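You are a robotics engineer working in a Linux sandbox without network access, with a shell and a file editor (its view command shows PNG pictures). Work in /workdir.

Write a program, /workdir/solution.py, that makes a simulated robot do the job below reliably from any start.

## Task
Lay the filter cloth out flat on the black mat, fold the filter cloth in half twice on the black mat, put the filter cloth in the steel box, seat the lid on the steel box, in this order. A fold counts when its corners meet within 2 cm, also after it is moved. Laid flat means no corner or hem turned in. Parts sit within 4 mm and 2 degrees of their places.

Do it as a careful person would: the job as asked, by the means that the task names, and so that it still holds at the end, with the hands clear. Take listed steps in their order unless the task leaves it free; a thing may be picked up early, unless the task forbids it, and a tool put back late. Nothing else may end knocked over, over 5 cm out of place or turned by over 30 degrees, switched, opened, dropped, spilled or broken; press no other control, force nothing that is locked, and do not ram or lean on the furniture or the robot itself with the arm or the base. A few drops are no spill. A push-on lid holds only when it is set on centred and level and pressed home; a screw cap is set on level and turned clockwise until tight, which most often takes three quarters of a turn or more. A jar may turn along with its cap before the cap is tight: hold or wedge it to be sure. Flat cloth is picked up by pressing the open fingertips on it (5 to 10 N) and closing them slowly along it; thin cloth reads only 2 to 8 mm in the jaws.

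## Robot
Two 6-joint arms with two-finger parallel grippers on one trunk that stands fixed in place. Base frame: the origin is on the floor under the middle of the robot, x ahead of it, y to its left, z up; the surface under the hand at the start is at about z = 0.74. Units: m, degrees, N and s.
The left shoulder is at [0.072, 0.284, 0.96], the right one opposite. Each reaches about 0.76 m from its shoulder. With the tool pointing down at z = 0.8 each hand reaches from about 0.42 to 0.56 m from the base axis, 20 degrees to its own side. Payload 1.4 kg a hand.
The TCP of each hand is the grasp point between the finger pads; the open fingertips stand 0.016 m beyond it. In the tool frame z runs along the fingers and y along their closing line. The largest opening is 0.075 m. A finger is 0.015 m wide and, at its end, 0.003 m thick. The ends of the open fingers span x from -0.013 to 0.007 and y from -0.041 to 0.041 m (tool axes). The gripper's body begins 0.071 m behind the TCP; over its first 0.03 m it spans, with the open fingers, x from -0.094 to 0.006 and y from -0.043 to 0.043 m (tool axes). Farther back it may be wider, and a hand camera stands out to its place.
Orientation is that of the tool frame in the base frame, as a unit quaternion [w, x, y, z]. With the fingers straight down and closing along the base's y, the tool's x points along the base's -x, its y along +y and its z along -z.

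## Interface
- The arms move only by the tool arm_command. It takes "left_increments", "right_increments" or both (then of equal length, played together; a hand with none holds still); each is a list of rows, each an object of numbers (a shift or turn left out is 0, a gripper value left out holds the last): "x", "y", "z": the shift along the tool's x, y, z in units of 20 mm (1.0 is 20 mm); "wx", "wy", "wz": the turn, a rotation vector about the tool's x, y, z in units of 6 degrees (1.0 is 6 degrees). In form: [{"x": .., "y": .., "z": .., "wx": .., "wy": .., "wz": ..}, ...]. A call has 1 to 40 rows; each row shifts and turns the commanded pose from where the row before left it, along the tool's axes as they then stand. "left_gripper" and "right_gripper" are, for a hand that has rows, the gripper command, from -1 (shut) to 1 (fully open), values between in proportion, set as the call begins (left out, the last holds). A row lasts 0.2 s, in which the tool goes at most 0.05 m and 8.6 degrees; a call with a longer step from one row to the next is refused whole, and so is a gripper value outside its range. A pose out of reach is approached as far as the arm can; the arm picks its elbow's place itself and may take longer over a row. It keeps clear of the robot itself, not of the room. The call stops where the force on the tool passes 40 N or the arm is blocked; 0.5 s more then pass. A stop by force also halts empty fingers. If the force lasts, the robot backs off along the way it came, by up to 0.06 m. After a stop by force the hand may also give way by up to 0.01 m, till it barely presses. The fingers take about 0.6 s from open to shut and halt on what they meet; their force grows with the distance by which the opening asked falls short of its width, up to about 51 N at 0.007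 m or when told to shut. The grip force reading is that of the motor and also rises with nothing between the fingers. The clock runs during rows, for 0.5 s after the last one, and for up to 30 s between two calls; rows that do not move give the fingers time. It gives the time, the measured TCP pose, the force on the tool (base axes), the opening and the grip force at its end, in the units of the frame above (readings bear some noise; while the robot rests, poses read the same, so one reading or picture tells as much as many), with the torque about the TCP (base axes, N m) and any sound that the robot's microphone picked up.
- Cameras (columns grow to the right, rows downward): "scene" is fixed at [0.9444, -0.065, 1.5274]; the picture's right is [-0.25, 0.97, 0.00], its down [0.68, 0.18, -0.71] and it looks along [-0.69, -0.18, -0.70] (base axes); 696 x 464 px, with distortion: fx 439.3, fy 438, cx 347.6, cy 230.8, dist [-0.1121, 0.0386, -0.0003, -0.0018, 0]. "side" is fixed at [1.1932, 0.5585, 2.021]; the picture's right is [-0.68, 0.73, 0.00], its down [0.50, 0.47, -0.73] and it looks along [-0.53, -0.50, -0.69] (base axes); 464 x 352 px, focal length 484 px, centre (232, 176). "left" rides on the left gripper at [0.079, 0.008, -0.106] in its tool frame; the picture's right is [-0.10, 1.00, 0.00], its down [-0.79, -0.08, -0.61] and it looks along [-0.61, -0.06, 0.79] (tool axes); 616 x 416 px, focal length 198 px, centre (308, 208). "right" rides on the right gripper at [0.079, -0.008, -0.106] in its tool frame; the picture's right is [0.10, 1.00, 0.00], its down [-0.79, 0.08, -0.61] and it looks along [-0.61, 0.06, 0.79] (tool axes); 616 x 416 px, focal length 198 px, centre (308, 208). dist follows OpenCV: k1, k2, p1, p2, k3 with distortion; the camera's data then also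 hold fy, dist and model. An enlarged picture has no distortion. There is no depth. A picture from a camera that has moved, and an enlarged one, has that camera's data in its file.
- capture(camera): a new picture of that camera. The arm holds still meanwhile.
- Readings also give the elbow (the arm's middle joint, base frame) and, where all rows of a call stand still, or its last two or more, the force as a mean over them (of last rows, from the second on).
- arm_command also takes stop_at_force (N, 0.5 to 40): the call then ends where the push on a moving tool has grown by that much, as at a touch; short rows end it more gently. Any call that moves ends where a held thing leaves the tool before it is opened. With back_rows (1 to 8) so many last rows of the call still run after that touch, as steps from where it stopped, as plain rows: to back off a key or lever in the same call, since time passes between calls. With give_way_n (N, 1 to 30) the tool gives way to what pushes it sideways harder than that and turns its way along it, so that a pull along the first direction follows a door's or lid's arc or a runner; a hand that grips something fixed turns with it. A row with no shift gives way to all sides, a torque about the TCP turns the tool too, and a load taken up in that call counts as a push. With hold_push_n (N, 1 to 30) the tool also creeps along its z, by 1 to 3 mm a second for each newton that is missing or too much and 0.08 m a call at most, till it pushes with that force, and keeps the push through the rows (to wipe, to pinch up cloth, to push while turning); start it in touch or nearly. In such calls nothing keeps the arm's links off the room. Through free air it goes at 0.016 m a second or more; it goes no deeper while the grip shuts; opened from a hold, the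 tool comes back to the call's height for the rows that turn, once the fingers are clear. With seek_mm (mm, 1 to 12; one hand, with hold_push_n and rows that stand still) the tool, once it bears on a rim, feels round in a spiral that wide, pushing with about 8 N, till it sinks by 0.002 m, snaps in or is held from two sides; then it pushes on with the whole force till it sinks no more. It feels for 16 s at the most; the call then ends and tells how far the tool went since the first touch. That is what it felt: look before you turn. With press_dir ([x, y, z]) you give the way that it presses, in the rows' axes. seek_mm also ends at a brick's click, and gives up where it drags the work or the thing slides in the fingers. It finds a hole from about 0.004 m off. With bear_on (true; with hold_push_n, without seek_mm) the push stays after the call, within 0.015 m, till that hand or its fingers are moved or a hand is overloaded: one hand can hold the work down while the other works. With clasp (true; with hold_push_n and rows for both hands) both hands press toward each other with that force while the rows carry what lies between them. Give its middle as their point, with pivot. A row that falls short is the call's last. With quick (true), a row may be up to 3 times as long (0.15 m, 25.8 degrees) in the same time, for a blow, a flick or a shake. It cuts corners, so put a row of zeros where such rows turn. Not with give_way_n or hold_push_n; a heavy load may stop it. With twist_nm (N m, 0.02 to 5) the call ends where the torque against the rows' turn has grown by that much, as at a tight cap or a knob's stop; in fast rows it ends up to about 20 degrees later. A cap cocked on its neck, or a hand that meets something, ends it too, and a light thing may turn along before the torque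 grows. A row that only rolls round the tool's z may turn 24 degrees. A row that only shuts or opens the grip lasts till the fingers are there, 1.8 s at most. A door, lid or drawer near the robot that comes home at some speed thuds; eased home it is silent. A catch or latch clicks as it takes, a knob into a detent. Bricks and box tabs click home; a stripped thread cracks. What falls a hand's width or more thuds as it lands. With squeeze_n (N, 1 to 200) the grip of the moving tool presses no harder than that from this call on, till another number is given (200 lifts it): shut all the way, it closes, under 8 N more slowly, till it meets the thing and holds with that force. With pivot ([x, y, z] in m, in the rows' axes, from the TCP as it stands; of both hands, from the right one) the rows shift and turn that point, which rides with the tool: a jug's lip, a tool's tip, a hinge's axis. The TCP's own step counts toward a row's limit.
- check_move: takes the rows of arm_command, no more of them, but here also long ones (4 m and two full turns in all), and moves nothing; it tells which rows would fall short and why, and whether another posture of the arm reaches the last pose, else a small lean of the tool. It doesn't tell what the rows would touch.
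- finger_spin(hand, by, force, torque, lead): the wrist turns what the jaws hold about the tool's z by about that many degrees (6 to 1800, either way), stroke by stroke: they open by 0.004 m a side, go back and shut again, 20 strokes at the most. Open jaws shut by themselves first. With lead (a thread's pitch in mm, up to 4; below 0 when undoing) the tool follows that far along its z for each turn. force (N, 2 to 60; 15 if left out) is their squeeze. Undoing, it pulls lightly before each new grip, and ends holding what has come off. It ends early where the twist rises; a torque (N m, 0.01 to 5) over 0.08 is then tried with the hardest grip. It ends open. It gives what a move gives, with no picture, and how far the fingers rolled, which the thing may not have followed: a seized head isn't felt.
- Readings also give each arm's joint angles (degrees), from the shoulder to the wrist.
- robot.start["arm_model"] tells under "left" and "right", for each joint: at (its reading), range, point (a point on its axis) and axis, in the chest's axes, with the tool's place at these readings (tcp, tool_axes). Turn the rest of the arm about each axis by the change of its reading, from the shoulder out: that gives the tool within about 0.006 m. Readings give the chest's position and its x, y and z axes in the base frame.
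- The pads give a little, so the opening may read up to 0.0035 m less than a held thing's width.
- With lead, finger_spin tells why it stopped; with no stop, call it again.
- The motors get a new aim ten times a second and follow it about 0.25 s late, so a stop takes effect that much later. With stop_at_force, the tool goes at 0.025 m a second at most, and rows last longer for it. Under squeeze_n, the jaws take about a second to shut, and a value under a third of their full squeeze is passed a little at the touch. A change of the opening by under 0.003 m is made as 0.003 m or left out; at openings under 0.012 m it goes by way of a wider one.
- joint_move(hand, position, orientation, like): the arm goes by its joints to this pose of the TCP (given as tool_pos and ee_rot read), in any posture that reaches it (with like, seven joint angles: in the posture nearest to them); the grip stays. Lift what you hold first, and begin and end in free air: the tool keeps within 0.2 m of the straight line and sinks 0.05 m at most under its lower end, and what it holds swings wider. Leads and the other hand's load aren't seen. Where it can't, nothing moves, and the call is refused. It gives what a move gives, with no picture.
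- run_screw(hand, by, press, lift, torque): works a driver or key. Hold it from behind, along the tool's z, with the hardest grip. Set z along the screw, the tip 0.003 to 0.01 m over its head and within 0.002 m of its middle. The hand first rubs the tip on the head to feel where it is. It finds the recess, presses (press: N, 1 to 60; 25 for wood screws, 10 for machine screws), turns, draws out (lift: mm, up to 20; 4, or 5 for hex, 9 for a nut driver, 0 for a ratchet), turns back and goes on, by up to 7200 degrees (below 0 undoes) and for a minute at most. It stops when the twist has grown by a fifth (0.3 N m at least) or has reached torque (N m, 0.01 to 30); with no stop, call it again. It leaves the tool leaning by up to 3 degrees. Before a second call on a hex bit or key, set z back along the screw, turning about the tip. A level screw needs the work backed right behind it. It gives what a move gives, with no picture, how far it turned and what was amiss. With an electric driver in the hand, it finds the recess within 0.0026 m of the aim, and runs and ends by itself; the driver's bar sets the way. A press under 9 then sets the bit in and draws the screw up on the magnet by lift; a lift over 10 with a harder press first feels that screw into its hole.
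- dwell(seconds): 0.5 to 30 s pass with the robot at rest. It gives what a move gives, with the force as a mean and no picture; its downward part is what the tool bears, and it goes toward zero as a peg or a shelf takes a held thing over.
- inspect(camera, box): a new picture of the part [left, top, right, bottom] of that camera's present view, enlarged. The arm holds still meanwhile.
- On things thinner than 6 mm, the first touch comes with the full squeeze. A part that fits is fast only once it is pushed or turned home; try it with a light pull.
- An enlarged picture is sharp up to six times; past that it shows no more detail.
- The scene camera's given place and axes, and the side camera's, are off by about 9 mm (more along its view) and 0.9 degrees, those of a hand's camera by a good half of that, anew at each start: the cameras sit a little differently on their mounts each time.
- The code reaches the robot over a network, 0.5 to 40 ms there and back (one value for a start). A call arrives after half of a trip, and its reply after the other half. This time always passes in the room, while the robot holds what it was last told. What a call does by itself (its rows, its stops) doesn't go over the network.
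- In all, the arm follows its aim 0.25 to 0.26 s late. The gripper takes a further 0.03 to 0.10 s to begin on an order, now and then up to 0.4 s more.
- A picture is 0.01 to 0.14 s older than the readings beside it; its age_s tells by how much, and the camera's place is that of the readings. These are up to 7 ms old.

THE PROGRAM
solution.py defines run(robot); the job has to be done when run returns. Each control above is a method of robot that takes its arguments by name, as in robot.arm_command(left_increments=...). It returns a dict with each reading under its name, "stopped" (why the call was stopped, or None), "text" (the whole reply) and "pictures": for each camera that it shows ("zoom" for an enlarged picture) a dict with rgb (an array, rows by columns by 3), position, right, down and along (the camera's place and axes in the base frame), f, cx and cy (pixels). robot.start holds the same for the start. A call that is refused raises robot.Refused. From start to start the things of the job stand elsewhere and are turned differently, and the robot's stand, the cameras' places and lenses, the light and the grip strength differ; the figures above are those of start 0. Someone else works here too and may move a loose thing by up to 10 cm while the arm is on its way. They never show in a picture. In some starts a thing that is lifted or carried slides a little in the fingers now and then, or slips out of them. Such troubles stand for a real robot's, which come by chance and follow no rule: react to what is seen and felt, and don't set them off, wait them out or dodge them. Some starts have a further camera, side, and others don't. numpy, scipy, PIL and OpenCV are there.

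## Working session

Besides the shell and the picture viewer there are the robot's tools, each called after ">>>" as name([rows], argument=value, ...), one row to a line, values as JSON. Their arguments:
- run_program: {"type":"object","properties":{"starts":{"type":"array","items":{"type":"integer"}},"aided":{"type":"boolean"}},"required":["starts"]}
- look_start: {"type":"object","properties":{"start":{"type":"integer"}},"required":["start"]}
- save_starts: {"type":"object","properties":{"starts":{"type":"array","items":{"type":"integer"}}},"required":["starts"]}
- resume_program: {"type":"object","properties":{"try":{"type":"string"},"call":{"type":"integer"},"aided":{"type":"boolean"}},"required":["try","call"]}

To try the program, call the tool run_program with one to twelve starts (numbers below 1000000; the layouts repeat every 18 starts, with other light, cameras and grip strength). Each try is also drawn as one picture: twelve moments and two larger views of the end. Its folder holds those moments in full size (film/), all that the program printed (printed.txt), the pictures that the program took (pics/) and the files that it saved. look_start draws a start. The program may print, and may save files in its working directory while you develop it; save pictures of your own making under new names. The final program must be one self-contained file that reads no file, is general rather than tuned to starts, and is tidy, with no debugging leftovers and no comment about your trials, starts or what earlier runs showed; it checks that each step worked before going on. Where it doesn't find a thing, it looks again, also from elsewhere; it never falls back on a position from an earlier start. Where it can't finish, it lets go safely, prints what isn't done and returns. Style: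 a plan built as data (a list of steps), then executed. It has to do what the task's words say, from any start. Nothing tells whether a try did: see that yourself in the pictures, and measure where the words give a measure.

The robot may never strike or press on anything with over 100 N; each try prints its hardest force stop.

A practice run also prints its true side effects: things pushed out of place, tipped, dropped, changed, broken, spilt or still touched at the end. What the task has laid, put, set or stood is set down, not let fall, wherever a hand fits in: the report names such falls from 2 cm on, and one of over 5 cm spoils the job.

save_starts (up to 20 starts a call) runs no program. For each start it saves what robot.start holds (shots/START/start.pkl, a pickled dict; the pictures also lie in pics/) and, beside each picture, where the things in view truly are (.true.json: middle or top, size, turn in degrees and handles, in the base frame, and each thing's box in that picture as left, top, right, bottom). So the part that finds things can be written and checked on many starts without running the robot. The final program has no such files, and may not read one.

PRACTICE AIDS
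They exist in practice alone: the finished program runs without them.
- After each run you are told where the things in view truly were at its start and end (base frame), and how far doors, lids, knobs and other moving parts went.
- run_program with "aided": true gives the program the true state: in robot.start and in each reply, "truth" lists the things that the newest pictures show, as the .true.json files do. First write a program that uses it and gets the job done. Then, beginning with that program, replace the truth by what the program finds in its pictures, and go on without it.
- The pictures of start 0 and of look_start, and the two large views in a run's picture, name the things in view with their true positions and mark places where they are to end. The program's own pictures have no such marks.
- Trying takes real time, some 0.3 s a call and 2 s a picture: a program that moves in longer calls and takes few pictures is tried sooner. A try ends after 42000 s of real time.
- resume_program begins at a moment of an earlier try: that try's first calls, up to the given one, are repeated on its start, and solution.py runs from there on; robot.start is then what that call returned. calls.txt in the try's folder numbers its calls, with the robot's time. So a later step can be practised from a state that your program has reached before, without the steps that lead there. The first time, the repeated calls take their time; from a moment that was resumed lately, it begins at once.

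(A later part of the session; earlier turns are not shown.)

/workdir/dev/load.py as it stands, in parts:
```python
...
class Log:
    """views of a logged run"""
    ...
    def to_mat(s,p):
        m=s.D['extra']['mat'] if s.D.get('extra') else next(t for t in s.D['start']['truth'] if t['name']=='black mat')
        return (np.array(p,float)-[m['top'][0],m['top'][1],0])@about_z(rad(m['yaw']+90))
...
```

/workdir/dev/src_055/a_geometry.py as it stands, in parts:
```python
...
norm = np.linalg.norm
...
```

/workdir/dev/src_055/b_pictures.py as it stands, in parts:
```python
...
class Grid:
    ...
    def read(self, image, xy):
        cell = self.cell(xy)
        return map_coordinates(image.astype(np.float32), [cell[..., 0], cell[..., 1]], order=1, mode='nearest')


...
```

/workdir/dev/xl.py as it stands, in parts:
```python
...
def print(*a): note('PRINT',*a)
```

```bash
cd /workdir && sed -n '/#### put/,$p' runs/055_start224/notes.txt | cut -c1-230 | grep -av " stop " | head -70; echo; sed -n '/#### put/,$p' runs/055_start226/notes.txt | cut -c1-230 | head -60
```

```text
[424 447s] #### put the cloth in the box 1
[429 457s]  miss [10, 0]
[432 461s]  miss [4, -1]
[432 461s] press r [-36. 121.] in -45 face 45 tilt 26 z0 off 4,-1 F12 step 0.0 |
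[435 469s]   swept w24 lag 0 z1.7
[437 470s]    held Straddle r sw0 op75 st0.0 ld0 sl0.85 | w24 z11 pinch -0 tool [[168, 10, -87]]
[441 482s]   snap tow-1 pic440 [[-50, -238, 9], [-58, -268, 16], [-66, -251, 12], [-51, -242, 9]] D [4, 18, 19, 21, 28, 32] tips [-258, 464, 301] [-192, -394, 14] w [182, 24]
[448 494s] == area 0.0189 open 0.260 top 0.777 [[-52, -238, 9], [-59, -268, 16], [-67, -251, 12], [-53, -242, 9]] D [4, 17, 19, 20, 28, 32]
[448 494s] boxed [198, 210, 248, 280] [3, 0, 0, 0]
[448 494s] creases 135
[451 494s] #### seat the lid on the box 1
[451 494s] knob tilt 40
[457 499s]    before grip | true-box [299.  36.] -42.0d z-43.0 tilt 1 | thought [ 0.9 -1.1] -0.1d z-0.0 sl[0.1 0.2] | seen [ 1.1 -1.7] -0.2d z-0.1 sl[0.1 0.2]
[468 511s]    carried | true-box [186.   5.] 0.0d z22.0 tilt 2 | thought [ 0.4 -3. ] 0.3d z-1.6 sl[-1.4  0.3] | seen [ 0.3 -2.4] -0.2d z-0.3 sl[-1.3  0.5]
[468 511s]    beside [0.1 0. ] -0.3d z-0.0 sl[-0.  0.]
[473 514s]    carried | true-box [-7.  4.] 0.0d z29.0 tilt 2 | thought [ 1.3 -2.2] 0.3d z-1.0 sl[-1.7  0.3] | seen [-0.5 -1.3] 0.5d z0.6 sl[-1.4  0.5]
[473 514s]    under lid [-0.5 -0.7] 0.1d z-0.2 sl[-0.  0.]
[480 520s]    unloaded | true-box [-9. -1.] 0.0d z2.0 tilt 1 | thought [-1.4 -1.8] 0.1d z-0.4 sl[-1.1 -0.1] | aim [-3, -3] box [-103, -318]
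[482 522s]    let go | true-box [-9. -1.] 0.0d z0.0 tilt 0 | thought [-2.1 -2.1] 0.1d z1.1 sl[-1.2 -0.2] | aim [-3, -3] box [-103, -318]
[483 523s]    nudged 1 [5, -1, 1]
[484 524s]    nudged 2 [5, 0, 1]
[485 525s]    nudged 3 [3, 0, 1]
[486 526s]    nudged 4.500 [-13, 1, -7]
[487 526s]    nudged aside | true-box [-7. -2.] 0.0d z0.0 tilt 0 | thought [9.8 2.3] 1.3d z7.4 sl[ 2.  -1.2] | aim [-15, 2] box [-91, -323]
[490 529s]    behind | true-box [-8. -2.] 0.0d z0.0 tilt 0 | thought [ -6.3 -15.9] -0.9d z22.6 sl[-2.9  1.7] | aim [-12, 12] box [-94, -333]
[491 530s]    nudged 1 [2, 2, -3]
[492 531s]    nudged 2 [2, 2, -2]
[493 531s]    nudged ahead | true-box [-7.  1.] 0.0d z0.0 tilt 0 | thought [-6.1 -5.7] 2.3d z25.0 sl[-2.7  1.7] | aim [-13, 7] box [-93, -328]
[500 537s] == area 0.0000 open 0.250 top 0.777 [[-45, -246, 9], [-51, -277, 16], [-60, -261, 12], [-46, -251, 9]] D [5, 17, 19, 21, 27, 32]
[500 537s] knob [484, 502, 920, 952, 952]
[500 537s]    THINGS lid [-0.1 -1.3] -0.0d z0.5 sl[0.2 0.6] 0.105 box [-9.9 10. ] -2.3d z-0.0 sl[-0.  0.]
[510 545s]    END | true-box [-7.  1.] 0.0d z0.0 tilt 0 | thought [-0.1 -1.3] -0.0d z0.5 sl[0.2 0.6] | seen [-0.2 -0.9] 0.1d z0.2 sl[-0.   0.3]
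[510 545s]    ridges 0.680 None 0.000 0.000
[510 545s]    ridges 0.538 0.000 0.000 None
[510 545s] #### seat the lid on the box 2
[510 545s] knob tilt 16
[516 550s]    before grip | true-box [-7.  1.] 0.0d z0.0 tilt 0 | thought [-0.1 -1.3] -0.0d z0.5 sl[0.2 0.6] | seen [-0.2 -1.8] 0.2d z-0.0 sl[ 0.  -0.2]
[527 561s]    carried | true-box [177.  11.] -2.0d z26.0 tilt 1 | thought [-1.  -0.1] -0.1d z1.3 sl[-1.1 -0.3] | seen [-0.5 -1.1] -0.3d z-0.2 sl[-0.5 -0.2]
[527 561s]    beside [-11.8  -0.6] 0.2d z-0.3 sl[0. 0.]
[532 564s]    carried | true-box [-18.   4.] 1.0d z27.0 tilt 3 | thought [-0.7 -4. ] -0.3d z-1.2 sl[-2.1 -0.1] | seen [-2.1 -2.6] -0.2d z0.7 sl[-2.4 -0.8]
[532 564s]    under lid [-0.2 -0.8] 0.2d z-0.2 sl[-0. -0.]
[539 571s]    unloaded | true-box [-16.  -1.] 0.0d z4.0 tilt 2 | thought [-1.4 -2.8] 0.2d z0.8 sl[-1.2  0.2] | aim [-15, -4] box [-93, -328]
[541 572s]    let go | true-box [-16.  -1.] 0.0d z3.0 tilt 2 | thought [-5.3 -2.6] -0.0d z-0.7 sl[-1.8  0.2] | aim [-15, -4] box [-93, -328]
[542 573s]    nudged 1 [2, 0, 1]
[543 573s]    nudged aside | true-box [-16.   1.] 0.0d z3.0 tilt 2 | thought [-5.5  5.3] 1.9d z-1.3 sl[-1.9  0.2] | aim [-15, -5] box [-93, -327]
[546 576s]    behind | true-box [-16.   1.] 0.0d z3.0 tilt 2 | thought [-43.9  -0.8] -0.0d z12.7 sl[-3.1  0.2] | aim [-15, -5] box [-93, -327]
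[547 578s]    nudged 1 [-3, 0, -3]
[548 578s]    nudged ahead | true-box [-12.   1.] 0.0d z0.0 tilt 0 | thought [-12.6  -0.4] -0.0d z18.6 sl[-0.4 -0. ] | aim [-15, -5] box [-93, -327]
[555 584s] == area 0.0000 open 0.250 top 0.777 [[-45, -246, 9], [-51, -276, 16], [-60, -260, 12], [-46, -250, 9]] D [4, 17, 19, 21, 27, 31]
[555 584s]    THINGS lid [ 0.  -1.5] 0.0d z0.1 sl[-0.2  0.4] 0.105 box [-11.8  -1.6] 0.2d z-0.3 sl[0. 0.]
[565 590s]    END | true-box [-12.   1.] 0.0d z0.0 tilt 0 | thought [ 0.  -1.5] 0.0d z0.1 sl[-0.2  0.4] | seen [ 0.5 -1.1] -0.0d z0.2 sl[0.2 0.3]
[565 590s]    ridges 0.757 None 0.000 0.000
[565 590s]    ridges 0.747 0.000 0.000 None
[565 590s] #### seat the lid on the box 3
[565 590s] knob tilt 14
[571 594s]    before grip | true-box [-12.   1.] 0.0d z0.0 tilt 0 | thought [ 0.  -1.5] 0.0d z0.1 sl[-0.2  0.4] | seen [ 0.4 -2. ] -0.0d z-0.1 sl[ 0.1 -0. ]
[582 606s]    carried | true-box [176.   3.] 0.0d z26.0 tilt 1 | thought [-0.7 -3.1] 0.5d z0.8 sl[-1.2  0.1] | seen [-0.8 -1.4] 0.5d z-0.6 sl[-1.   0.1]
[582 606s]    beside [-12.2  -0.5] 0.1d z-0.2 sl[0. 0.]
[587 609s]    carried | true-box [-16.   0.] 0.0d z27.0 tilt 2 | thought [-1.2  0.2] 0.4d z-0.8 sl[-2.3 -0.2] | seen [-1.4 -1.6] 0.1d z0.4 sl[-2.5  0.1]
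[587 609s]    under lid [-11.7  -1.1] 0.1d z-0.1 sl[-0. -0.]
[594 616s]    unloaded | true-box [-20.   5.] 0.0d z6.0 tilt 0 | thought [-0.2 -3.3] -0.2d z-0.3 sl[-1.   0.1] | aim [-15, 2] box [-93, -327]
[596 617s]    let go | true-box [-20.   5.] 0.0d z6.0 tilt 0 | thought [-6.8 -3.5] -0.2d z-6.7 sl[-2.3  0. ] | aim [-15, 2] box [-93, -327]
[597 618s]    nudged 1 [0, 0, 1]
[598 618s]    nudged aside | true-box [-19.  -1.] 0.0d z3.0 tilt 2 | thought [ -7.9 -10.1] -2.6d z-4.3 sl[-2.5 -0.1] | aim [-15, 3] box [-93, -328]
[601 621s]    behind | true-box [-19.  -1.] 0.0d z3.0 tilt 2 | thought [-27.   -4.4] 0.2d z11.5 sl[-0.3  0.3] | aim [-15, 3] box [-93, -328]
[602 622s]    nudged 1 [-3, 0, -3]
[603 622s]    nudged ahead | true-box [-12.  -1.] 0.0d z0.0 tilt 0 | thought [-11.6  -3.8] 0.7d z17.1 sl[1.3 0.4] | aim [-15, 3] box [-93, -328]
[610 628s] == area 0.0000 open 0.250 top 0.777 [[-45, -246, 9], [-51, -276, 16], [-60, -260, 12], [-46, -250, 9]] D [4, 17, 19, 21, 27, 31]
[610 628s]    THINGS lid [-0.3 -1.4] -0.1d z-0.1 sl[-0.2  0.4] 0.105 box [-12.2   0.5] 0.1d z-0.2 sl[0. 0.]
[620 634s]    END | true-box [-12.  -1.] 0.0d z0.0 tilt 0 | thought [-0.3 -1.4] -0.1d z-0.1 sl[-0.2  0.4] | seen [ 0.1 -1. ] -0.1d z0.2 sl[0.1 0.4]

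[274 303s] #### put the cloth in the box 1
[279 313s]  miss [9, 1]
[282 318s]  miss [6, -2]
[282 318s] press r [  1. 107.] in -45 face 45 tilt 22 z-0 off 6,-2 F9 step 0.0 |
[285 325s]   swept w34 lag 2 z0.8
[287 326s]    held Straddle r sw0 op75 st0.0 ld0 sl0.85 | w34 z8 pinch -2 tool [[186, -4, -66]]
[287 326s]   stop [23, 73, 35] facing 12 roll -32 tilt 20 short 0
[287 326s]   stop [63, 43, 35] facing -4 roll -43 tilt 20 short 0
[287 326s]   stop [92, 2, 35] facing -21 roll -54 tilt 19 short 0
[287 326s]   stop [114, -42, 35] facing -33 roll -62 tilt 17 short 0
[287 326s]   stop [129, -90, 35] facing -47 roll -70 tilt 14 short 0
[287 326s]   stop [127, -140, 35] facing -65 roll -82 tilt 7 short 0
[287 326s]   stop [106, -185, 45] facing -82 roll -94 tilt 0 short 0
[287 326s]   stop [73, -222, 64] facing -99 roll -103 tilt 0 short 0
[287 326s]   stop [31, -249, 75] facing -113 roll -103 tilt 0 short 0
[287 326s]   stop [-11, -276, 75] facing -122 roll -102 tilt 0 short 0
[287 326s]   stop [-53, -303, 63] facing -128 roll -101 tilt 0 short 0
[287 326s]   stop [-94, -332, 51] facing -132 roll -100 tilt 0 short 0
[287 326s]   stop [-133, -363, 33] facing -134 roll -99 tilt 0 short 0
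[287 326s]   stop [-171, -396, 14] facing -135 roll -111 tilt 20 short 0
[291 339s]   snap tow-1 pic290 [[-70, -275, 51], [-61, -272, 50], [-124, -284, 19], [-121, -291, 27]] D [10, 11, 59, 63, 67, 71] tips [-193, 469, 303] [-183, -395, 17] w [184, 34]
[298 346s] == area 0.0212 open 0.220 top 0.792 [[-70, -274, 50], [-61, -271, 49], [-115, -282, 36], [-110, -287, 41]] D [9, 10, 43, 48, 52, 57]
[298 346s] box score 3.078
[298 346s] boxed [209, 169, 112, 220] [0, 0, 0, 0]
[298 346s] creases 128
[301 346s] #### seat the lid on the box 1
[301 346s] knob tilt 32
[307 351s]    before grip | true-box [356.  45.] 3.0d z-43.0 tilt 1 | thought [ 0.5 -0.7] 0.5d z-0.3 sl[0.3 0.2] | seen [ 0.6 -1. ] 0.5d z-0.3 sl[0.2 0.2]
[318 363s]    carried | true-box [172.  14.] 6.0d z1.0 tilt 7 | thought [25.6 -7.3] -0.2d z16.5 sl[-2.7  0. ] | seen [-2.   6.1] 1.7d z9.8 sl[-4.2 -1.5]
[318 363s] box score 2.329
[318 363s]    beside None
[318 363s] PRINT seat the lid on the box: the box is not where it was
[328 376s] == area 0.0219 open 0.220 top 0.790 [[-89, -286, 48], [-80, -284, 47], [-130, -290, 39], [-126, -294, 42]] D [6, 9, 38, 42, 47, 51]
[328 376s] box score 2.560
[328 376s]    THINGS lid [ 2.8 57.9] 1.6d z-2.6 sl[0.4 2.4] 0.105 box [22.6  3.9] 4.6d z0.1 sl[0. 0.]
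[328 376s] #### seat the lid on the box 2
[328 376s] knob tilt 32
[334 381s]    before grip | true-box [376. -17.] -4.0d z-44.0 tilt 0 | thought [ 2.8 57.9] 1.6d z-2.6 sl[0.4 2.4] | seen None
[334 381s] knob [909, 909, 909, 870, 833]
[334 381s] PRINT seat the lid on the box: the lid is no longer where it was
[339 386s] == area 0.0225 open 0.220 top 0.790 [[-89, -286, 48], [-80, -284, 47], [-130, -290, 39], [-126, -294, 42]] D [6, 9, 38, 42, 47, 51]
[339 386s] box score 2.551
[339 386s]    THINGS lid [ 0.4 -1.5] -0.2d z-0.3 sl[-0.  -0.3] 0.105 box [22.6  3.9] 4.6d z0.1 sl[0. 0.]
[339 386s] #### seat the lid on the box 3
[339 386s] knob tilt 32
[345 391s]    before grip | true-box [376. -17.] -4.0d z-44.0 tilt 0 | thought [ 0.4 -1.5] -0.2d z-0.3 sl[-0.  -0.3] | seen [ 0.7 -1.1] -0.1d z-1.2 sl[0.4 0. ]
[356 403s]    carried | true-box [190.  10.] 5.0d z15.0 tilt 4 | thought [ 4.3 -4.3] -0.2d z1.9 sl[-3.4 -0.2] | seen [-0.8  0. ] -0.3d z0.8 sl[-3.5 -0.8]
[356 403s] box score 2.630
[356 403s]    beside None
[356 403s] PRINT seat the lid on the box: the box is not where it was
[366 416s] == area 0.0220 open 0.220 top 0.790 [[-89, -286, 48], [-80, -284, 47], [-130, -290, 39], [-126, -294, 42]] D [6, 9, 38, 42, 47, 51]
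[366 416s] box score 2.576
[366 416s]    THINGS lid [ 4.5 -1.7] -1.0d z-1.2 sl[-1.  0.] 0.105 box [22.6  3.9] 4.6d z0.1 sl[0. 0.]
[366 416s] #### seat the lid on the box 4
[366 416s] knob tilt 28
[372 420s]    before grip | true-box [357.  -5.] -3.0d z-44.0 tilt 0 | thought [ 4.5 -1.7] -1.0d z-1.2 sl[-1.  0.] | seen [ 1.3 -0.9] 0.4d z-0.9 sl[ 0.3 -0.2]
[383 431s]    carried | true-box [196.   9.] 5.0d z19.0 tilt 3 | thought [ 1.  -4.3] -0.0d z-0.8 sl[-3.  -0.1] | seen [-0.7 -0.1] -0.1d z0.8 sl[-2.4 -0.9]
[383 431s] box score 2.823
[383 431s]    beside None
[383 431s] PRINT seat the lid on the box: the box is not where it was
```

```bash
cd /workdir && cat dev/load.py | head -70; cat > /tmp/m.py <<'EOF'
exec(open('/workdir/dev/load.py').read())
from multiprocessing import Pool
def one(run):
    try: L=Log(run)
    except Exception as e: return []
    out=[]; last={}
    notes=[(int(l[1:].split()[0]),l.split('#### ')[1].strip()) for l in open(f'/workdir/runs/{run}/notes.txt') if '#### ' in l]
    for n in sorted(L.by):
        for t in L.by[n]['reply'].get('truth') or []:
            if t['name'] in('steel box','steel lid'):
                p=L.to_mat(t['centre']); k=t['name']
                step=[s for m,s in notes if m<=n][-1:]
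                if k in last and norm(p-last[k][1])>.02 and not(k=='steel lid' and step and step[0][:4] in('seat','make')): out.append(f"{run} {k} calls {last[k][0]}->{n} {step} moved {((p-last[k][1])*1e3).round()}")
                last[k]=(n,p)
    return out
runs=sorted(r.split('/')[-1] for p in('050','053','054','055') for r in glob.glob(f'/workdir/runs/{p}*'))
with Pool(8) as p: print('\n'.join(l for o in p.map(one,runs) for l in o))
EOF
python3 /tmp/m.py
```

```text
import sys,pickle,json,time,glob
for f in sorted(glob.glob('/workdir/src/[a-y]_*.py')): exec(compile(open(f).read(),f,'exec'))
np.set_printoptions(precision=3,suppress=True,linewidth=200)
class Log:
    """views of a logged run"""
    def __init__(s,name):
        s.D=pickle.load(open(f'/workdir/runs/{name}/log.pkl','rb')); s.log=s.D['log']; s.by={e['n']:e for e in s.log}
    def survey(s,n):
        k=min(k for k in s.D['states'] if k>=n); sv=Survey.__new__(Survey); sv.__dict__.update(pickle.loads(s.D['states'][k]['survey'])); sv.fixed={k:{**v,'rgb':np.zeros(v['rgb'],np.uint8)} for k,v in getattr(sv,'fixed',{}).items()}; return sv
    def pics(s): return [(e['n'],e['name'],e['args']['camera']) for e in s.log if e['name'] in('capture','inspect')]
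    def view(s,n,register=True):
        e=s.by[n]; cam=e['args']['camera']; p=dict(next(iter(e['reply']['pictures'].values())))
        p['rgb']=cv2.imdecode(np.frombuffer(p['rgb'],np.uint8),1)[:,:,::-1]
        sv=s.survey(n); v=sv.view(cam,p)
        if cam in HANDS and register:
            if e['name']=='capture': v.registered=sv.register(v)
            else:
                m=max(k for k,nm,c in s.pics() if k<n and nm=='capture' and c==cam); w=s.view(m); v.place,v.axes=w.place,w.axes
        v.hidden=s.rig(n,sv).hidden(v)
        return v
    def rig(s,n,sv=None):
        st=dict(s.D['start'])
        for e in s.log:
            if e['n']<=n: st.update({k:v for k,v in e['reply'].items() if k.startswith(('left_','right_'))})
        r=type('R',(),dict(start=st)); return Rig(r,sv or s.survey(n))
    def looks(s):
        'groups of pictures taken without a move between'
        out=[];cur=[]
        for e in s.log:
            if e['name'] in('capture','inspect'): cur.append(e['n'])
            elif cur: out.append(cur);cur=[]
        return out+([cur] if cur else [])
    def rounds(s):
        return [ns for ns in s.looks() if s.by[ns[0]]['name']=='inspect' and s.by[ns[-1]]['name']=='capture' and len(ns)>=3]
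    def corners(s,ns):
        T=next((t for t in map(s.truth,ns) if t),None); return None if T is None else s.to_mat(T['own_corners'])
    def truth(s,n,name='filter cloth'):
        T=s.by[n]['reply'].get('truth') or []; return next((t for t in T if t['name']==name),None)
    def to_mat(s,p):
        m=s.D['extra']['mat'] if s.D.get('extra') else next(t for t in s.D['start']['truth'] if t['name']=='black mat')
        return (np.array(p,float)-[m['top'][0],m['top'][1],0])@about_z(rad(m['yaw']+90))
def sheet(ims,cols,out='/workdir/dev/t.png',w=None):
    if w: ims=[cv2.resize(i,(w,int(round(w*i.shape[0]/i.shape[1]))),interpolation=cv2.INTER_AREA) for i in ims]
    H=max(i.shape[0] for i in ims); W=max(i.shape[1] for i in ims)
    ims=[np.pad(i,((0,H-i.shape[0]),(0,W-i.shape[1]),(0,0))) for i in ims]
    while len(ims)%cols: ims.append(np.zeros_like(ims[0]))
    cv2.imwrite(out,np.vstack([np.hstack(ims[k:k+cols]) for k in range(0,len(ims),cols)])[:,:,::-1])
def top(v,o=None,C=None,low=(-.26,-.24),high=(.24,.46),cs=True):
    g=TABLE_GRID; im=np.ascontiguousarray(g.draw(v,v.rgb,MAT_Z+.001).astype(np.uint8))
    P=lambda p:tuple(int(round(k)) for k in g.cell(p)[::-1])
    if o is not None and len(o.points):
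        cv2.polylines(im,[np.int32(np.round(g.cell(o.points)[:,::-1]))],True,(0,255,0),1)
        for c in (o.corners if cs else []):
            cv2.line(im,P(c.xy),P(c.xy+.02*c.inward),(0,255,255),1); cv2.putText(im,f'{c.doubt:.0f}',P(c.xy-.015*c.inward),0,.45,(255,255,0) if c.doubt<4 else (0,200,255))
    if C is not None:
        for i,p in enumerate(C): cv2.circle(im,P(p),4,(255,0,0),1)
    a,b=g.cell(low).astype(int),g.cell(high).astype(int)
    return np.ascontiguousarray(im[a[0]:b[0],a[1]:b[1]])
def cached(o):
    out=[]
    for d in pickle.load(open(f"/workdir/dev/fc/{o['run']}_{o['n']}.pkl",'rb')):
        v=View.__new__(View); v.__dict__.update(d); v.rgb=cv2.imdecode(v.rgb,1)[:,:,::-1]
        v.hidden=np.unpackbits(v.hidden)[:v.rgb.shape[0]*v.rgb.shape[1]].reshape(v.rgb.shape[:2])>0
        v.logs=np.log(cv2.GaussianBlur(v.rgb.astype(np.float32),(0,0),0.8)+4); out.append(v)
    return out
050_start189 steel box calls 263->264 ['spread the cloth out 4'] moved [-20.   0.   0.]
055_start226 steel box calls 287->288 ['put the cloth in the box 1'] moved [-53. -17.   0.]
055_start226 steel box calls 313->314 ['seat the lid on the box 1'] moved [-23.  -5.   0.]
055_start235 steel lid calls 26->27 ['find the box and the lid 1'] moved [-61. -29.   0.]
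```

```bash
cd /workdir && cat src/f_steel_vision.py
```

```text
# ---------------------------------------------------------------- seeing the box and the lid

BOX_HALF, BOX_RIM = 0.1015, 0.048
LID_HALF, LID_ON_TABLE, LID_ON_BOX = 0.105, 0.008, 0.0515
KNOB_RADIUS, KNOB_MIDDLE, KNOB_TOP = 0.016, 0.018, 0.026
SEARCH_GRID = Grid((-0.38, -0.56), (0.40, 0.34), 0.003)
ACROSS_EDGE = np.arange(-0.02, 0.02001, 0.00025)


def mean_over(image, offsets):
    """For each cell of the search grid, the image's mean over these offsets from it."""
    cells = np.int32(np.round(offsets / SEARCH_GRID.step))
    reach = np.abs(cells).max()
    kernel = np.zeros((2 * reach + 1,) * 2, np.float32)
    np.add.at(kernel, tuple((cells + reach).T), 1 / len(cells))
    return cv2.filter2D(image, -1, kernel, borderType=cv2.BORDER_CONSTANT)


def edge_field(views, height):
    """The edges that the views show at this height, as strength times the phase of twice their normal's heading."""
    total, weight = 0, 0.2
    for view in views:
        image = SEARCH_GRID.draw(view, view.logs, MAT_Z + height)
        usable = cv2.erode(np.float32(SEARCH_GRID.draw(view, ~view.hidden, MAT_Z + height) > 0.99), disc(1))
        slope = (cv2.Sobel(image, -1, 0, 1) + 1j * cv2.Sobel(image, -1, 1, 0)) / 4
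        field = (slope ** 2).mean(-1)
        total = total + usable * np.clip((np.sqrt(np.abs(field)) - 0.1) / 0.15, 0, 1) * np.exp(1j * np.angle(field))
        weight = weight + usable
    return np.complex64(total / weight)


def search_square(views, half, height, yaws, bonus):
    """The square whose four sides best fit the edges in the views, with a bonus by place; and its score."""
    field, best = edge_field(views, height), (-np.inf,)
    along = np.linspace(-0.85, 0.85, 60)[:, None] * half
    for yaw in yaws:
        score = bonus
        for normal in (direction(yaw), direction(yaw + np.pi / 2)):
            edges = np.maximum((field * np.exp(-2j * heading(normal))).real, 0).astype(np.float32)
            lines = np.sqrt(np.maximum(mean_over(edges, along * left_of(normal)), 0))
            shift = np.int32(np.round(half * normal / SEARCH_GRID.step))
            score = score + np.roll(lines, shift, (0, 1)) + np.roll(lines, -shift, (0, 1))
        cell = np.unravel_index(score.argmax(), score.shape)
        best = max(best, (score[cell], yaw, *SEARCH_GRID.place(cell)))
    return Square(best[2:], best[1], half, height), best[0]


def knob_likeness(views, height):
    """For each place, how much it looks like a black knob with a grey plate all round it at this height."""
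    ring = np.array([radius * direction(angle) for angle in np.arange(0, 6.2, 0.21) for radius in (0.06, 0.085)])
    total, weight = 0, 0.2
    for view in views:
        shown = SEARCH_GRID.draw(view, ~view.hidden, MAT_Z + height) > 0.99
        light, grey = (np.where(shown, SEARCH_GRID.draw(view, image, MAT_Z + height), unseen)
                       for image, unseen in ((view.logs[..., 1], 5.5), (view.grey(), 1.0)))
        plate = np.min([mean_over(light, sector) for sector in np.split(ring, 6)], 0)
        z = MAT_Z + height + KNOB_MIDDLE
        knob = cv2.blur(SEARCH_GRID.draw(view, view.logs[..., 1], z), (5, 5))
        usable = SEARCH_GRID.draw(view, ~view.hidden, z) > 0.99
        total = total + usable * mean_over(grey, ring) * np.clip((plate - knob) / 0.7, 0, 1)
        weight = weight + usable
    return total / weight


def side_profiles(view, square):
    """For each stretch of the square's sides that the view shows: its side and middle, the colours across it,
    the width of a pixel there, and how far outward it would seem to lie for each metre that it lay higher."""
    for side in range(4):
        normal = direction(square.yaw + side * np.pi / 2)
        for place in np.linspace(-0.68, 0.68, 5) * square.half:
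            along = place + np.linspace(-0.014, 0.014, 9)[:, None, None]
            points = square.top(square.middle + along * left_of(normal) + (square.half + ACROSS_EDGE)[:, None] * normal)
            pixels, spot = view.project(points), points[4, len(ACROSS_EDGE) // 2]
            middle = pixels[:, len(ACROSS_EDGE) // 2]
            if view.inside(middle, 4).all() and not view.hidden[tuple(np.int32(middle).T[::-1])].any():
                colours = np.stack([view.sample(view.logs[..., c], pixels).mean(0) for c in range(3)], -1)
                span = abs(left_of(unit(middle[-1] - middle[0])) @ (pixels[4, -1] - pixels[4, 0]))
                ray = spot - view.place
                yield side, spot[:2], colours, np.ptp(ACROSS_EDGE) / span, ray[:2] @ normal / -ray[2]


def rim_brightness(colours, pixel):
    """How much brighter each offset is than both its neighbourhoods."""
    light, gap = colours[:, 2], int(max(0.0025, 2.2 * pixel) / 0.00025)
    light = gaussian_filter1d(light, 2)
    return light - np.maximum(np.roll(light, gap), np.roll(light, -gap))


def rim_offset(colours, pixel, reach):
    brightness = rim_brightness(colours, pixel) * (np.abs(ACROSS_EDGE) < reach)
    return ACROSS_EDGE[brightness.argmax()] if brightness.max() > 0.06 else None


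def plate_offset(colours, pixel, reach):
    """The first sharp change of colour on the way out from a plain plate."""
    gap = int(max(0.0005, pixel) / 0.00025)
    change = norm(np.roll(colours, -gap, 0) - np.roll(colours, gap, 0), axis=1) * (np.abs(ACROSS_EDGE) < reach)
    peaks = (change > max(0.4 * change.max(), 0.12)) & (change >= np.roll(change, -1))
    return ACROSS_EDGE[peaks.argmax()] if peaks.any() else None


def fit_square(views, square, offset_in, play=0.0005):
    """The square moved onto the edges that the views show near its sides, its top free by so much; else None."""
    freedom = np.diag([0.02, 0.02, 0.2, 0.0007, play, 4 * play, 4 * play]) ** 2
    for reach in (0.011, 0.005):
        found = [(side, *(spot - square.middle), offset_in(colours, pixel, reach), pixel, shift)
                 for view in views for side, spot, colours, pixel, shift in side_profiles(view, square)]
        count, found = len(found), np.array([row for row in found if row[3] is not None]).reshape(-1, 6)
        side, x, y, offset, pixel, shift = found.T
        if len(set(side % 2)) < 2 or len(found) < 6:
            return None
        normal, noise = direction(square.yaw + side * np.pi / 2), 0.0005 + pixel / 2
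        slopes = np.c_[normal.T, x * normal[1] - y * normal[0], np.ones(len(side)), shift, shift * x, shift * y]
        change = robust_fit(lambda trial: (slopes @ trial - offset) / noise, freedom, np.zeros(7), 1.0)[0]
        square = Square(square.middle + change[:2], square.yaw + change[2], square.half, square.height + change[4],
                        square.slope + change[5:])
    fits = np.abs(slopes @ change - offset) < 2 * noise
    return square if fits.sum() > 0.5 * count else None


def fit_lid(views, lid):
    return fit_square(views, lid, plate_offset, 0.006)


def fit_box(views, box):
    return fit_square(views, Square(box.middle, box.yaw, BOX_HALF, BOX_RIM), rim_offset)


def find_lid(views, box):
    """The lid on the table or on the box; where it lies askew on the box, a square of no size under its knob."""
    heights = np.linspace(LID_ON_TABLE, LID_ON_BOX, 5)
    on_table = (SEARCH_GRID.xy @ SIDE_NORMALS[:, :2].T < TABLE_SIDES - 0.04).all(-1)
    maps = np.array([knob_likeness(views, height) * on_table for height in heights])
    note('knob', maps.max((1, 2)))
    found = []
    for height, likeness in zip(heights[[0, -1]], maps[[0, -1]]):
        near = cv2.dilate(np.uint8(likeness > max(0.75 * maps.max(), 0.35)), disc(4))
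        found.append((*search_square(views, LID_HALF, height, rad(np.arange(0, 90, 3)), 2.0 * near), near))
    for square, _, near in sorted(found, key=lambda row: -row[1]):
        lid = fit_lid(views, square)
        if lid and SEARCH_GRID.read(near, lid.middle[None])[0] > 0.5:
            return lid
    maps = maps * (box.outside(SEARCH_GRID.xy) < 0.03 if box else 0)
    level, *cell = np.argwhere(maps > max(0.9 * maps.max(), 0.5)).T
    return Square(SEARCH_GRID.place(np.median(cell, 1)), 0.0, 0.0, heights[level].mean()) if len(level) else None


def find_box(views, lid):
    """The open box, which does not stand where the lid lies."""
    taken = np.float32(norm(SEARCH_GRID.xy - lid.middle, axis=-1) < LID_HALF) if lid else 0
    square, score = search_square(views, BOX_HALF, BOX_RIM, rad(np.arange(-45, 45, 3)), -2 * taken)
    note('box score', float(score))
    return fit_box(views, square) if score > 2.6 else None


def rim_shows(view, lid):
    """Whether a view from above shows the box's bright rim outside some side of the lid."""
    ridges = [[], [], [], []]
    for side, _, colours, pixel, _ in side_profiles(view, lid):
        grey = colours[:, 0] - colours[:, 1] - view.white[0] < 0.13
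        ridges[side].append((rim_brightness(colours, pixel) * grey * (np.abs(ACROSS_EDGE - 0.01) < 0.0075)).max())
    note('   ridges', *[float(np.median(side)) if len(side) > 2 else None for side in ridges])
    return any(len(side) > 2 and np.median(side) > 0.25 for side in ridges)


def hide(views, lid):
    """Mark in the views what the lid covers."""
    for view in views:
        outline = view.project(lid.top(Square(lid.middle, lid.yaw, lid.half + 0.005).corners()))
        view.hidden = cv2.fillConvexPoly(np.uint8(view.hidden), np.int32(outline), 1) > 0
    return views
```

```bash
cd /workdir && cat dev/sh2.py; sed -n '283,300p' runs/055_start226/calls.txt | cut -c1-200; ls runs/055_start226/film; python3 dev/sh2.py 4 480 055_start226:287-298
```

```text
# sh2.py cols w run:n,a-b ... raw pictures from several runs (non-picture calls are skipped)
exec(open('/workdir/dev/load.py').read())
cols,w=int(sys.argv[1]),int(sys.argv[2]); ims=[]; L={}
for a in sys.argv[3:]:
    run,ns=a.split(':'); G=L.setdefault(run,Log(run))
    for n in [k for p in ns.split(',') for k in range(int(p.split('-')[0]),int(p.split('-')[-1])+1)]:
        if not G.by[n]['reply'].get('pictures'): continue
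        p=next(iter(G.by[n]['reply']['pictures'].values())); im=cv2.imdecode(np.frombuffer(p['rgb'],np.uint8),1)[:,:,::-1].copy()
        im=cv2.resize(im,(w,int(w*im.shape[0]/im.shape[1])),interpolation=cv2.INTER_AREA)[:int(w*.7)]
        cv2.putText(im,f"{run[4:]} {n} {G.by[n]['args']['camera']}",(4,16),0,.55,(0,255,255),2); ims.append(im)
sheet(ims,cols)
283 317.5 s inspect
284 318.5 s arm_command
285 325.4 s arm_command
286 326.5 s arm_command
287 326.6 s inspect
288 336.2 s arm_command
289 338.6 s arm_command
290 338.6 s inspect
291 338.6 s inspect
292 339.7 s arm_command
293 341.6 s arm_command
294 346.4 s arm_command
295 346.5 s capture
296 346.5 s capture
297 346.6 s inspect
298 346.6 s inspect
299 347.7 s inspect
300 347.7 s inspect
00_0s.png
01_29s.png
02_59s.png
03_82s.png
04_133s.png
05_169s.png
06_233s.png
07_289s.png
08_412s.png
09_474s.png
10_536s.png
11_576s.png
```

View /workdir/dev/t.png

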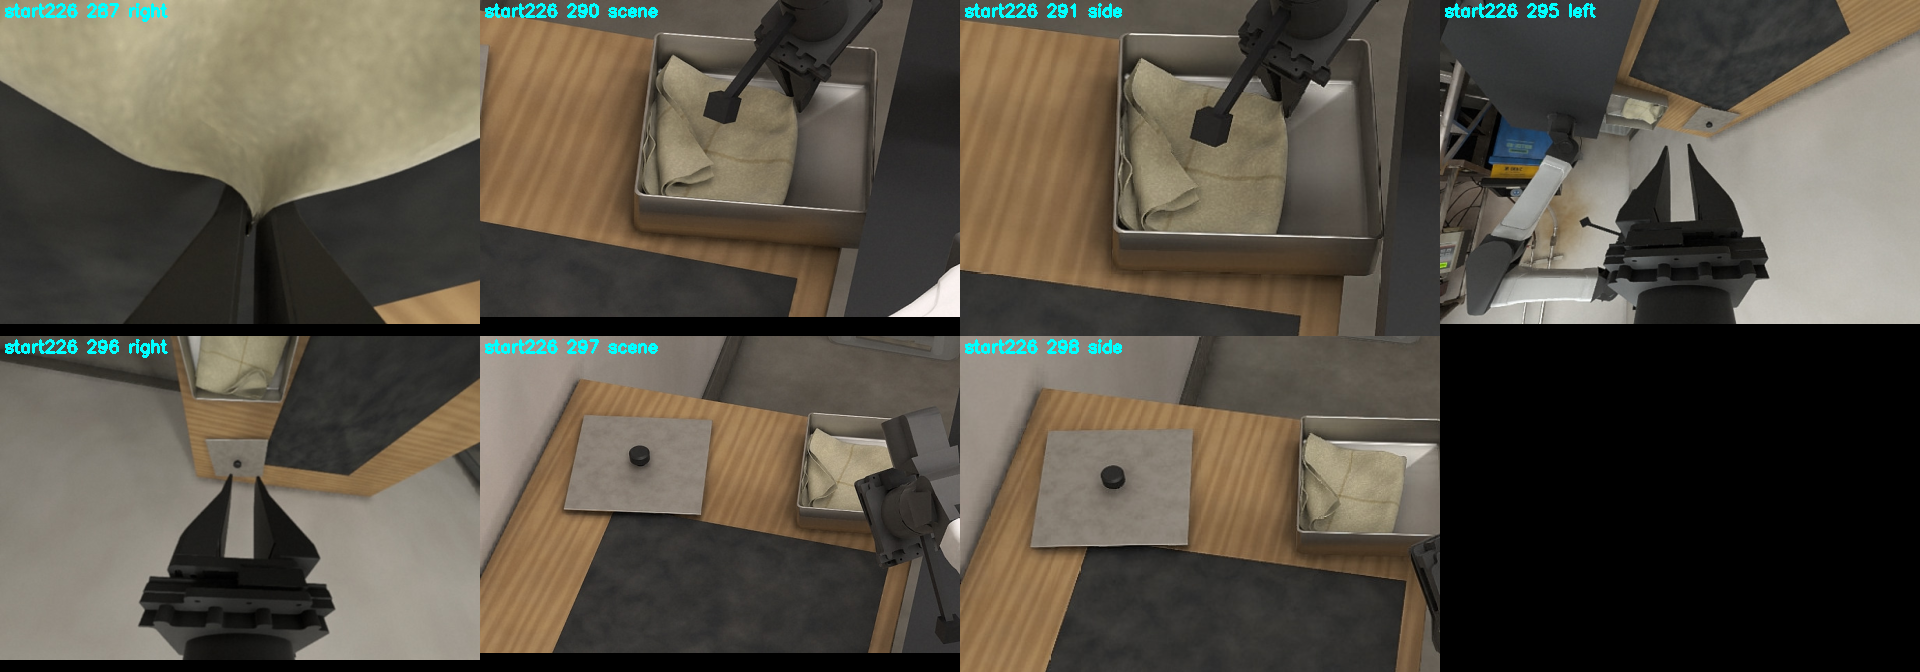

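```bash
cd /workdir && ls dev/ | grep -v "^an\|^x" | tr '\n' ' '; echo; ls runs | cut -c1-3 | uniq -c | tail -16 | tr '\n' ' '; for d in dev/src_0*; do echo $d $(grep -A1 "def box_cloth" $d/i_box.py | tail -1); done; for f in dev/x2[5-9].py dev/x3[0-5].py; do echo "--- $f"; head -c 700 $f; done
```

```text
base0.py boxlooks.pkl build.py caldata.pkl calls.py calres.pkl cond.py cross.pkl dry.py dry15.py dry16.py dry18.py dry19.py dry20.py dry21.py dry22.py e1.py e200.py ed.py f1feas.py f2c f2d.py f2end.pkl f2feat.pkl f2feat2.pkl f2feat3.pkl f2feat4.pkl f2l.py f2looks.pkl f2views.pkl fake.py fc folds.pkl harness.py held.pkl i_box_swing.py k1.py k2.py k3.py k4.py k5.py k6.py k7.py k8.py k9.py kin.py last.sh lay.py limits.pkl load.py m_scene0.png m_scene1.png m_scene2.png mean_left.png mean_right.png mont.py multi.pkl open_a.pkl open_b.pkl open_c.pkl order.py p1.py p2.py p3.py pl.py pl2.py pn.py q1.py q2.py q3.py q4.py q5.py q6.py scoops.pkl sh.py sh2.py shp.py sol_030.py solution_x17.py src_026 src_029 src_030 src_032 src_033 src_034 src_035 src_036 src_037 src_038 src_039 src_040 src_041 src_048 src_053 src_054 src_055 src_corner_folds src_hang_f2 t.png t1.png t2.png tile.py tips.pkl tk.py tk2.py tow.pkl tow.py tr.py vis0.py 
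     12 040      12 041       1 042       1 043       1 044       1 045       1 046       1 047       1 048       1 049      12 050       1 051       1 052      12 053      12 054      12 055 dev/src_026 """Scoop the folded cloth up by the middle of its last fold, and trail it over the rim into the box."""
dev/src_029 """Scoop the folded cloth up by the middle of its last fold, and trail it over the rim into the box."""
dev/src_030 """Scoop the folded cloth up by the middle of its last fold, and trail it over the rim into the box."""
dev/src_032 """Scoop the folded cloth up by the middle of its last fold, and trail it over the rim into the box."""
dev/src_033 """Scoop up the four loose corners together, hang the cloth by them, and trail it along the box's diagonal."""
dev/src_034 """Scoop up the four loose corners together, hang the cloth by them, and trail it along the box's diagonal."""
dev/src_035 """Scoop up the four loose corners together, hang the cloth by them, and trail it along the box's diagonal."""
dev/src_036 """Scoop up the four loose corners together, hang the cloth by them, and trail it along the box's diagonal."""
dev/src_037 """Scoop up the four loose corners together, hang the cloth by them, and trail it along the box's diagonal."""
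dev/src_038 """Scoop up the four loose corners together, hang the cloth by them, and trail it along the box's diagonal."""
dev/src_039 """Scoop up the four loose corners together, hang the cloth by them, and trail it along the box's diagonal."""
dev/src_040 """Draw the folded cloth over a far corner of the box and along its diagonal, the loose corners trailing."""
dev/src_041 """Carry the folded cloth over by its near hems and lay it square in the box."""
dev/src_048 """Scoop up the four loose corners together, hang the cloth by them, and trail it along the box's diagonal."""
dev/src_053 """Take the folded cloth by its closed corner, and tow it over the mat and the rim into the box."""
dev/src_054 """Take the folded cloth by its closed corner, and tow it over the mat and the rim into the box."""
dev/src_055 """Take the folded cloth by its closed corner, and tow it over the mat and the rim into the box."""
--- dev/x25.py
def stage_left(s,off):
    n=SPY[0].n; C=corners_now(); t=s.hand.tip-[0,0,MAT_Z]; k=np.argsort(norm(C-t,axis=1))[:s.layers]
    missed=bool((C[k][:,2]<.025).any()); note('   LEFT',f'pic{n} share {off:.2f} missed {missed} tool',(C[k]-t)@s.hand.pose()[1],'z',C[k][:,2])
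def stage_tip(job,corner,missing):
    n=SPY[0].n; C=corners_now(); k=norm(C[:,:2]-corner.xy,axis=1).argmin(); d=(C[k,:2]-corner.xy)@corner.inward
    note('   TIP',n-3,4,corner.xy,corner.inward,'own',int(k),f'in {d*1e3:.1f} z {C[k,2]*1e3:.1f} blunt {corner.blunt*1e3:.1f}',np.array(missing))
    LAST['C']=C
LAST={}
def stage_limpness(job):
    C=LAST['C']; return .001 if (-C[:,0]+C[:,1]).argmax()%2 else -.001
def stage_drag():
 --- dev/x26.py
def stage_left(s,off):
    n=SPY[0].n; C=corners_now(); t=s.hand.tip-[0,0,MAT_Z]; k=np.argsort(norm(C-t,axis=1))[:s.layers]
    missed=bool((C[k][:,2]<.025).any()); note('   LEFT',f'pic{n} share {off:.2f} missed {missed} tool',(C[k]-t)@s.hand.pose()[1],'z',C[k][:,2])
def stage_tip(job,corner,missing):
    n=SPY[0].n; C=corners_now(); k=norm(C[:,:2]-corner.xy,axis=1).argmin(); d=(C[k,:2]-corner.xy)@corner.inward
    note('   TIP',n-3,4,corner.xy,corner.inward,'own',int(k),f'in {d*1e3:.1f} z {C[k,2]*1e3:.1f} blunt {corner.blunt*1e3:.1f}',np.array(missing))
    LAST['C']=C
LAST={}
def stage_limpness(job):
    C=LAST['C']; return .001 if (-C[:,0]+C[:,1]).argmax()%2 else -.001
def stage_drag():
 --- dev/x27.py
def tool_tips(s):
    C=corners_now(); t,A=s.hand.pose(); return (C[ORDER]-(t-[0,0,MAT_Z]))@A
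def stage_left(s,off):
    C=corners_now(); note('   LEFT',f'pic{SPY[0].n} share {off:.2f} missed {bool((C[:,2]<.025).any())} tool',tool_tips(s))
def stage_fold(tag,scoops): pass
def stage_scoop(tag,scoops):
    if tag in('down','shut'): SPY[0].inspect(camera='right',box=[218,120,398,242])
def spread_now(tag,u):
    P=corners_now()[ORDER]; Q=P-P.mean(0); u=np.r_[u,0]; v=np.cross(UP,u)
    note('RESULT',tag,'out',Q@u,'lat',Q@v,'z',P[:,2],f'D {max(norm(a-b) for a in P for b in P)*1e3:.0f} xy {max(norm((a-b)[:2]) for a in P for b in P)*1e3:.0f}')
def filmed_sweep(rig,scoops):
    s=scoops[0]; h=s.hand;--- dev/x28.py
def stage_fold(tag,scoops): pass
def stage_scoop(tag,scoops):
    if tag in('down','shut'): SPY[0].rig.glance(scoops[0].hand)
def spread_now(tag,u):
    P=corners_now()[ORDER]; Q=P-P.mean(0); u=np.r_[u,0]; v=np.cross(UP,u)
    note('RESULT',tag,'out',Q@u,'lat',Q@v,'z',P[:,2],f'D {max(norm(a-b) for a in P for b in P)*1e3:.0f} xy {max(norm((a-b)[:2]) for a in P for b in P)*1e3:.0f}','at',P.mean(0)-SPY[0].rig.right.tip+[0,0,MAT_Z])
class Straddle(Pinch):
    aims,press=2,4.
    def place(self):
        super().place(); self.lead,self.opening=0.,OPEN
    def amiss(self,rig): return norm(self.miss())>.005
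def box_cloth(job):
    rig, box, hand = job.rig, job.box, job.rig.right
    corner = job.cl--- dev/x29.py
def tool_tips(s):
    C=corners_now(); t,A=s.hand.pose(); return (C[ORDER]-(t-[0,0,MAT_Z]))@A
def stage_dropped(s):
    SPY[0].rig.glance(s.hand); C=corners_now(); missed=bool((C[:,2]<.025).any()); note('   LEFT',f'pic{SPY[0].n} missed {missed} tool',tool_tips(s)); return missed
def stage_fold(tag,scoops):
    h=scoops[0].hand; SPY[0].rig.fixed_views([h.tip-[0,0,.1*(tag==2)]],.16); note('XX tool z',h.pose()[1][:,2],'y',h.pose()[1][:,1])
def stage_scoop(tag,scoops):
    if tag in('down','shut'): SPY[0].inspect(camera='right',box=[218,120,398,242])
def spread_now(tag,u):
    P=corners_now()[ORDER]; Q=P-P.mean(0); u=np.r_[u,0]; v=np.cross(UP,u)
    note('RESULT',tag,'out',Q@u,'lat',Q@v,'z',P[:,--- dev/x30.py
def stage_left(s,off):
    C=corners_now(); t,A=s.hand.pose(); note('   LEFT',f'pic{SPY[0].n} share {off:.2f} missed {bool((C[:,2]<.025).any())} tool',(C[ORDER]-(t-[0,0,MAT_Z]))@A)
def stage_fold(tag,scoops): pass
def state(tag,s):
    h=s.hand; SPY[0].inspect(camera='right',box=[218,120,398,242]); C=corners_now()[ORDER]; t,A=h.pose(); y=A[:,1]*np.sign(A[:2,1]@s.inward)
    f=[t+k*y*h.width/2-[0,0,MAT_Z] for k in(-1,1)]; o=ORIGIN[0]
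    note('XX',tag,f'w{h.width*1e3:.1f} F{h.force[2]:.0f} outer',np.array([(f[0][:2]-o)@s.inward,f[0][2]]),'inner',np.array([(f[1][:2]-o)@s.inward,f[1][2]]),'lat',np.array([(t[:2]-o)@left_of(s.inward)]),'| in',(C[:,:2]-o)@s.inward,'lat',(C[:,:2]-o)@left_of(s.inwar--- dev/x31.py
def stage_fold(tag,scoops): pass
def stage_scoop(tag,scoops):
    if tag in('down','shut'): SPY[0].inspect(camera='right',box=[218,120,398,242])
def spread_now(tag,u):
    P=corners_now()[ORDER]; Q=P-P.mean(0); u=np.r_[u,0]; v=np.cross(UP,u)
    note('RESULT',tag,'out',Q@u,'lat',Q@v,'z',P[:,2],f'D {max(norm(a-b) for a in P for b in P)*1e3:.0f} xy {max(norm((a-b)[:2]) for a in P for b in P)*1e3:.0f}','at',P.mean(0)-SPY[0].rig.right.tip+[0,0,MAT_Z])
class Straddle(Pinch):
    aims=2
    def place(self):
        super().place(); self.lead=0.
    def amiss(self,rig): return norm(self.miss())>.005
def box_cloth(job):
    rig, box, hand = job.rig, job.box, job.rig.right
    corner = job.cloth.quad--- dev/x32.py
def stage_left(s,off):
    n=SPY[0].n; C=corners_now(); t=s.hand.tip-[0,0,MAT_Z]; k=np.argsort(norm(C-t,axis=1))[:s.layers]
    missed=bool((C[k][:,2]<.025).any()) and s.layers<4; note('   LEFT',f'pic{n} share {off:.2f} missed {missed} tool',(C[k]-t)@s.hand.pose()[1],'z',C[k][:,2])
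def stage_tip(job,corner,missing):
    n=SPY[0].n; C=corners_now(); k=norm(C[:,:2]-corner.xy,axis=1).argmin(); d=(C[k,:2]-corner.xy)@corner.inward
    note('   TIP',n-3,4,corner.xy,corner.inward,'own',int(k),f'in {d*1e3:.1f} z {C[k,2]*1e3:.1f} blunt {corner.blunt*1e3:.1f}',np.array(missing))
    LAST['C']=C
LAST={}
def stage_limpness(job):
    C=LAST['C']; return .001 if (-C[:,0]+C[:,1]).argmax()%2 else -.001
def --- dev/x33.py
def stage_fold(tag,scoops): pass
def stage_scoop(tag,scoops):
    if tag in('down','shut'): SPY[0].inspect(camera='right',box=[218,120,398,242])
def spread_now(tag,u):
    P=corners_now()[ORDER]; Q=P-P.mean(0); u=np.r_[u,0]; v=np.cross(UP,u)
    note('RESULT',tag,'out',Q@u,'lat',Q@v,'z',P[:,2],f'D {max(norm(a-b) for a in P for b in P)*1e3:.0f} xy {max(norm((a-b)[:2]) for a in P for b in P)*1e3:.0f}','at',P.mean(0)-SPY[0].rig.right.tip+[0,0,MAT_Z])
class Straddle(Pinch):
    aims=2
    def place(self):
        super().place(); self.lead=0.
    def amiss(self,rig): return norm(self.miss())>.005
def box_cloth(job):
    rig, box, hand = job.rig, job.box, job.rig.right
    ahead=job.cloth.squared--- dev/x34.py
def stage_fold(tag,scoops): pass
def stage_scoop(tag,scoops):
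    if tag in('shut',): SPY[0].rig.glance(scoops[0].hand)
def spread_now(tag,u):
    P=corners_now()[ORDER]; Q=P-P.mean(0); u=np.r_[u,0]; v=np.cross(UP,u)
    note('RESULT',tag,'out',Q@u,'lat',Q@v,'z',P[:,2],f'D {max(norm(a-b) for a in P for b in P)*1e3:.0f} xy {max(norm((a-b)[:2]) for a in P for b in P)*1e3:.0f}','at',P.mean(0)-SPY[0].rig.right.tip+[0,0,MAT_Z],f'lie {np.degrees(heading(SPY[0].rig.right.tip[:2]-P.mean(0)[:2])):.0f}')
class Straddle(Pinch):
    aims,press=2,4.
    def place(self):
        super().place(); self.lead,self.opening=0.,OPEN
    def amiss(self,rig): return norm(self.miss())>.005
def towing(xy,lie,middle,--- dev/x35.py
def stage_left(s,off):
    n=SPY[0].n; C=corners_now(); t=s.hand.tip-[0,0,MAT_Z]; k=np.argsort(norm(C-t,axis=1))[:s.layers]
    missed=bool((C[k][:,2]<.025).any()); note('   LEFT',f'pic{n} share {off:.2f} missed {missed} tool',(C[k]-t)@s.hand.pose()[1],'z',C[k][:,2])
def stage_tip(job,corner,missing):
    n=SPY[0].n; C=corners_now(); k=norm(C[:,:2]-corner.xy,axis=1).argmin(); d=(C[k,:2]-corner.xy)@corner.inward
    note('   TIP',n-3,4,corner.xy,corner.inward,'own',int(k),f'in {d*1e3:.1f} z {C[k,2]*1e3:.1f} blunt {corner.blunt*1e3:.1f}',np.array(missing))
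    LAST['C']=C
LAST={}
def stage_limpness(job):
    C=LAST['C']; return .001 if (-C[:,0]+C[:,1]).argmax()%2 else -.001
def stage_drag():
 
```

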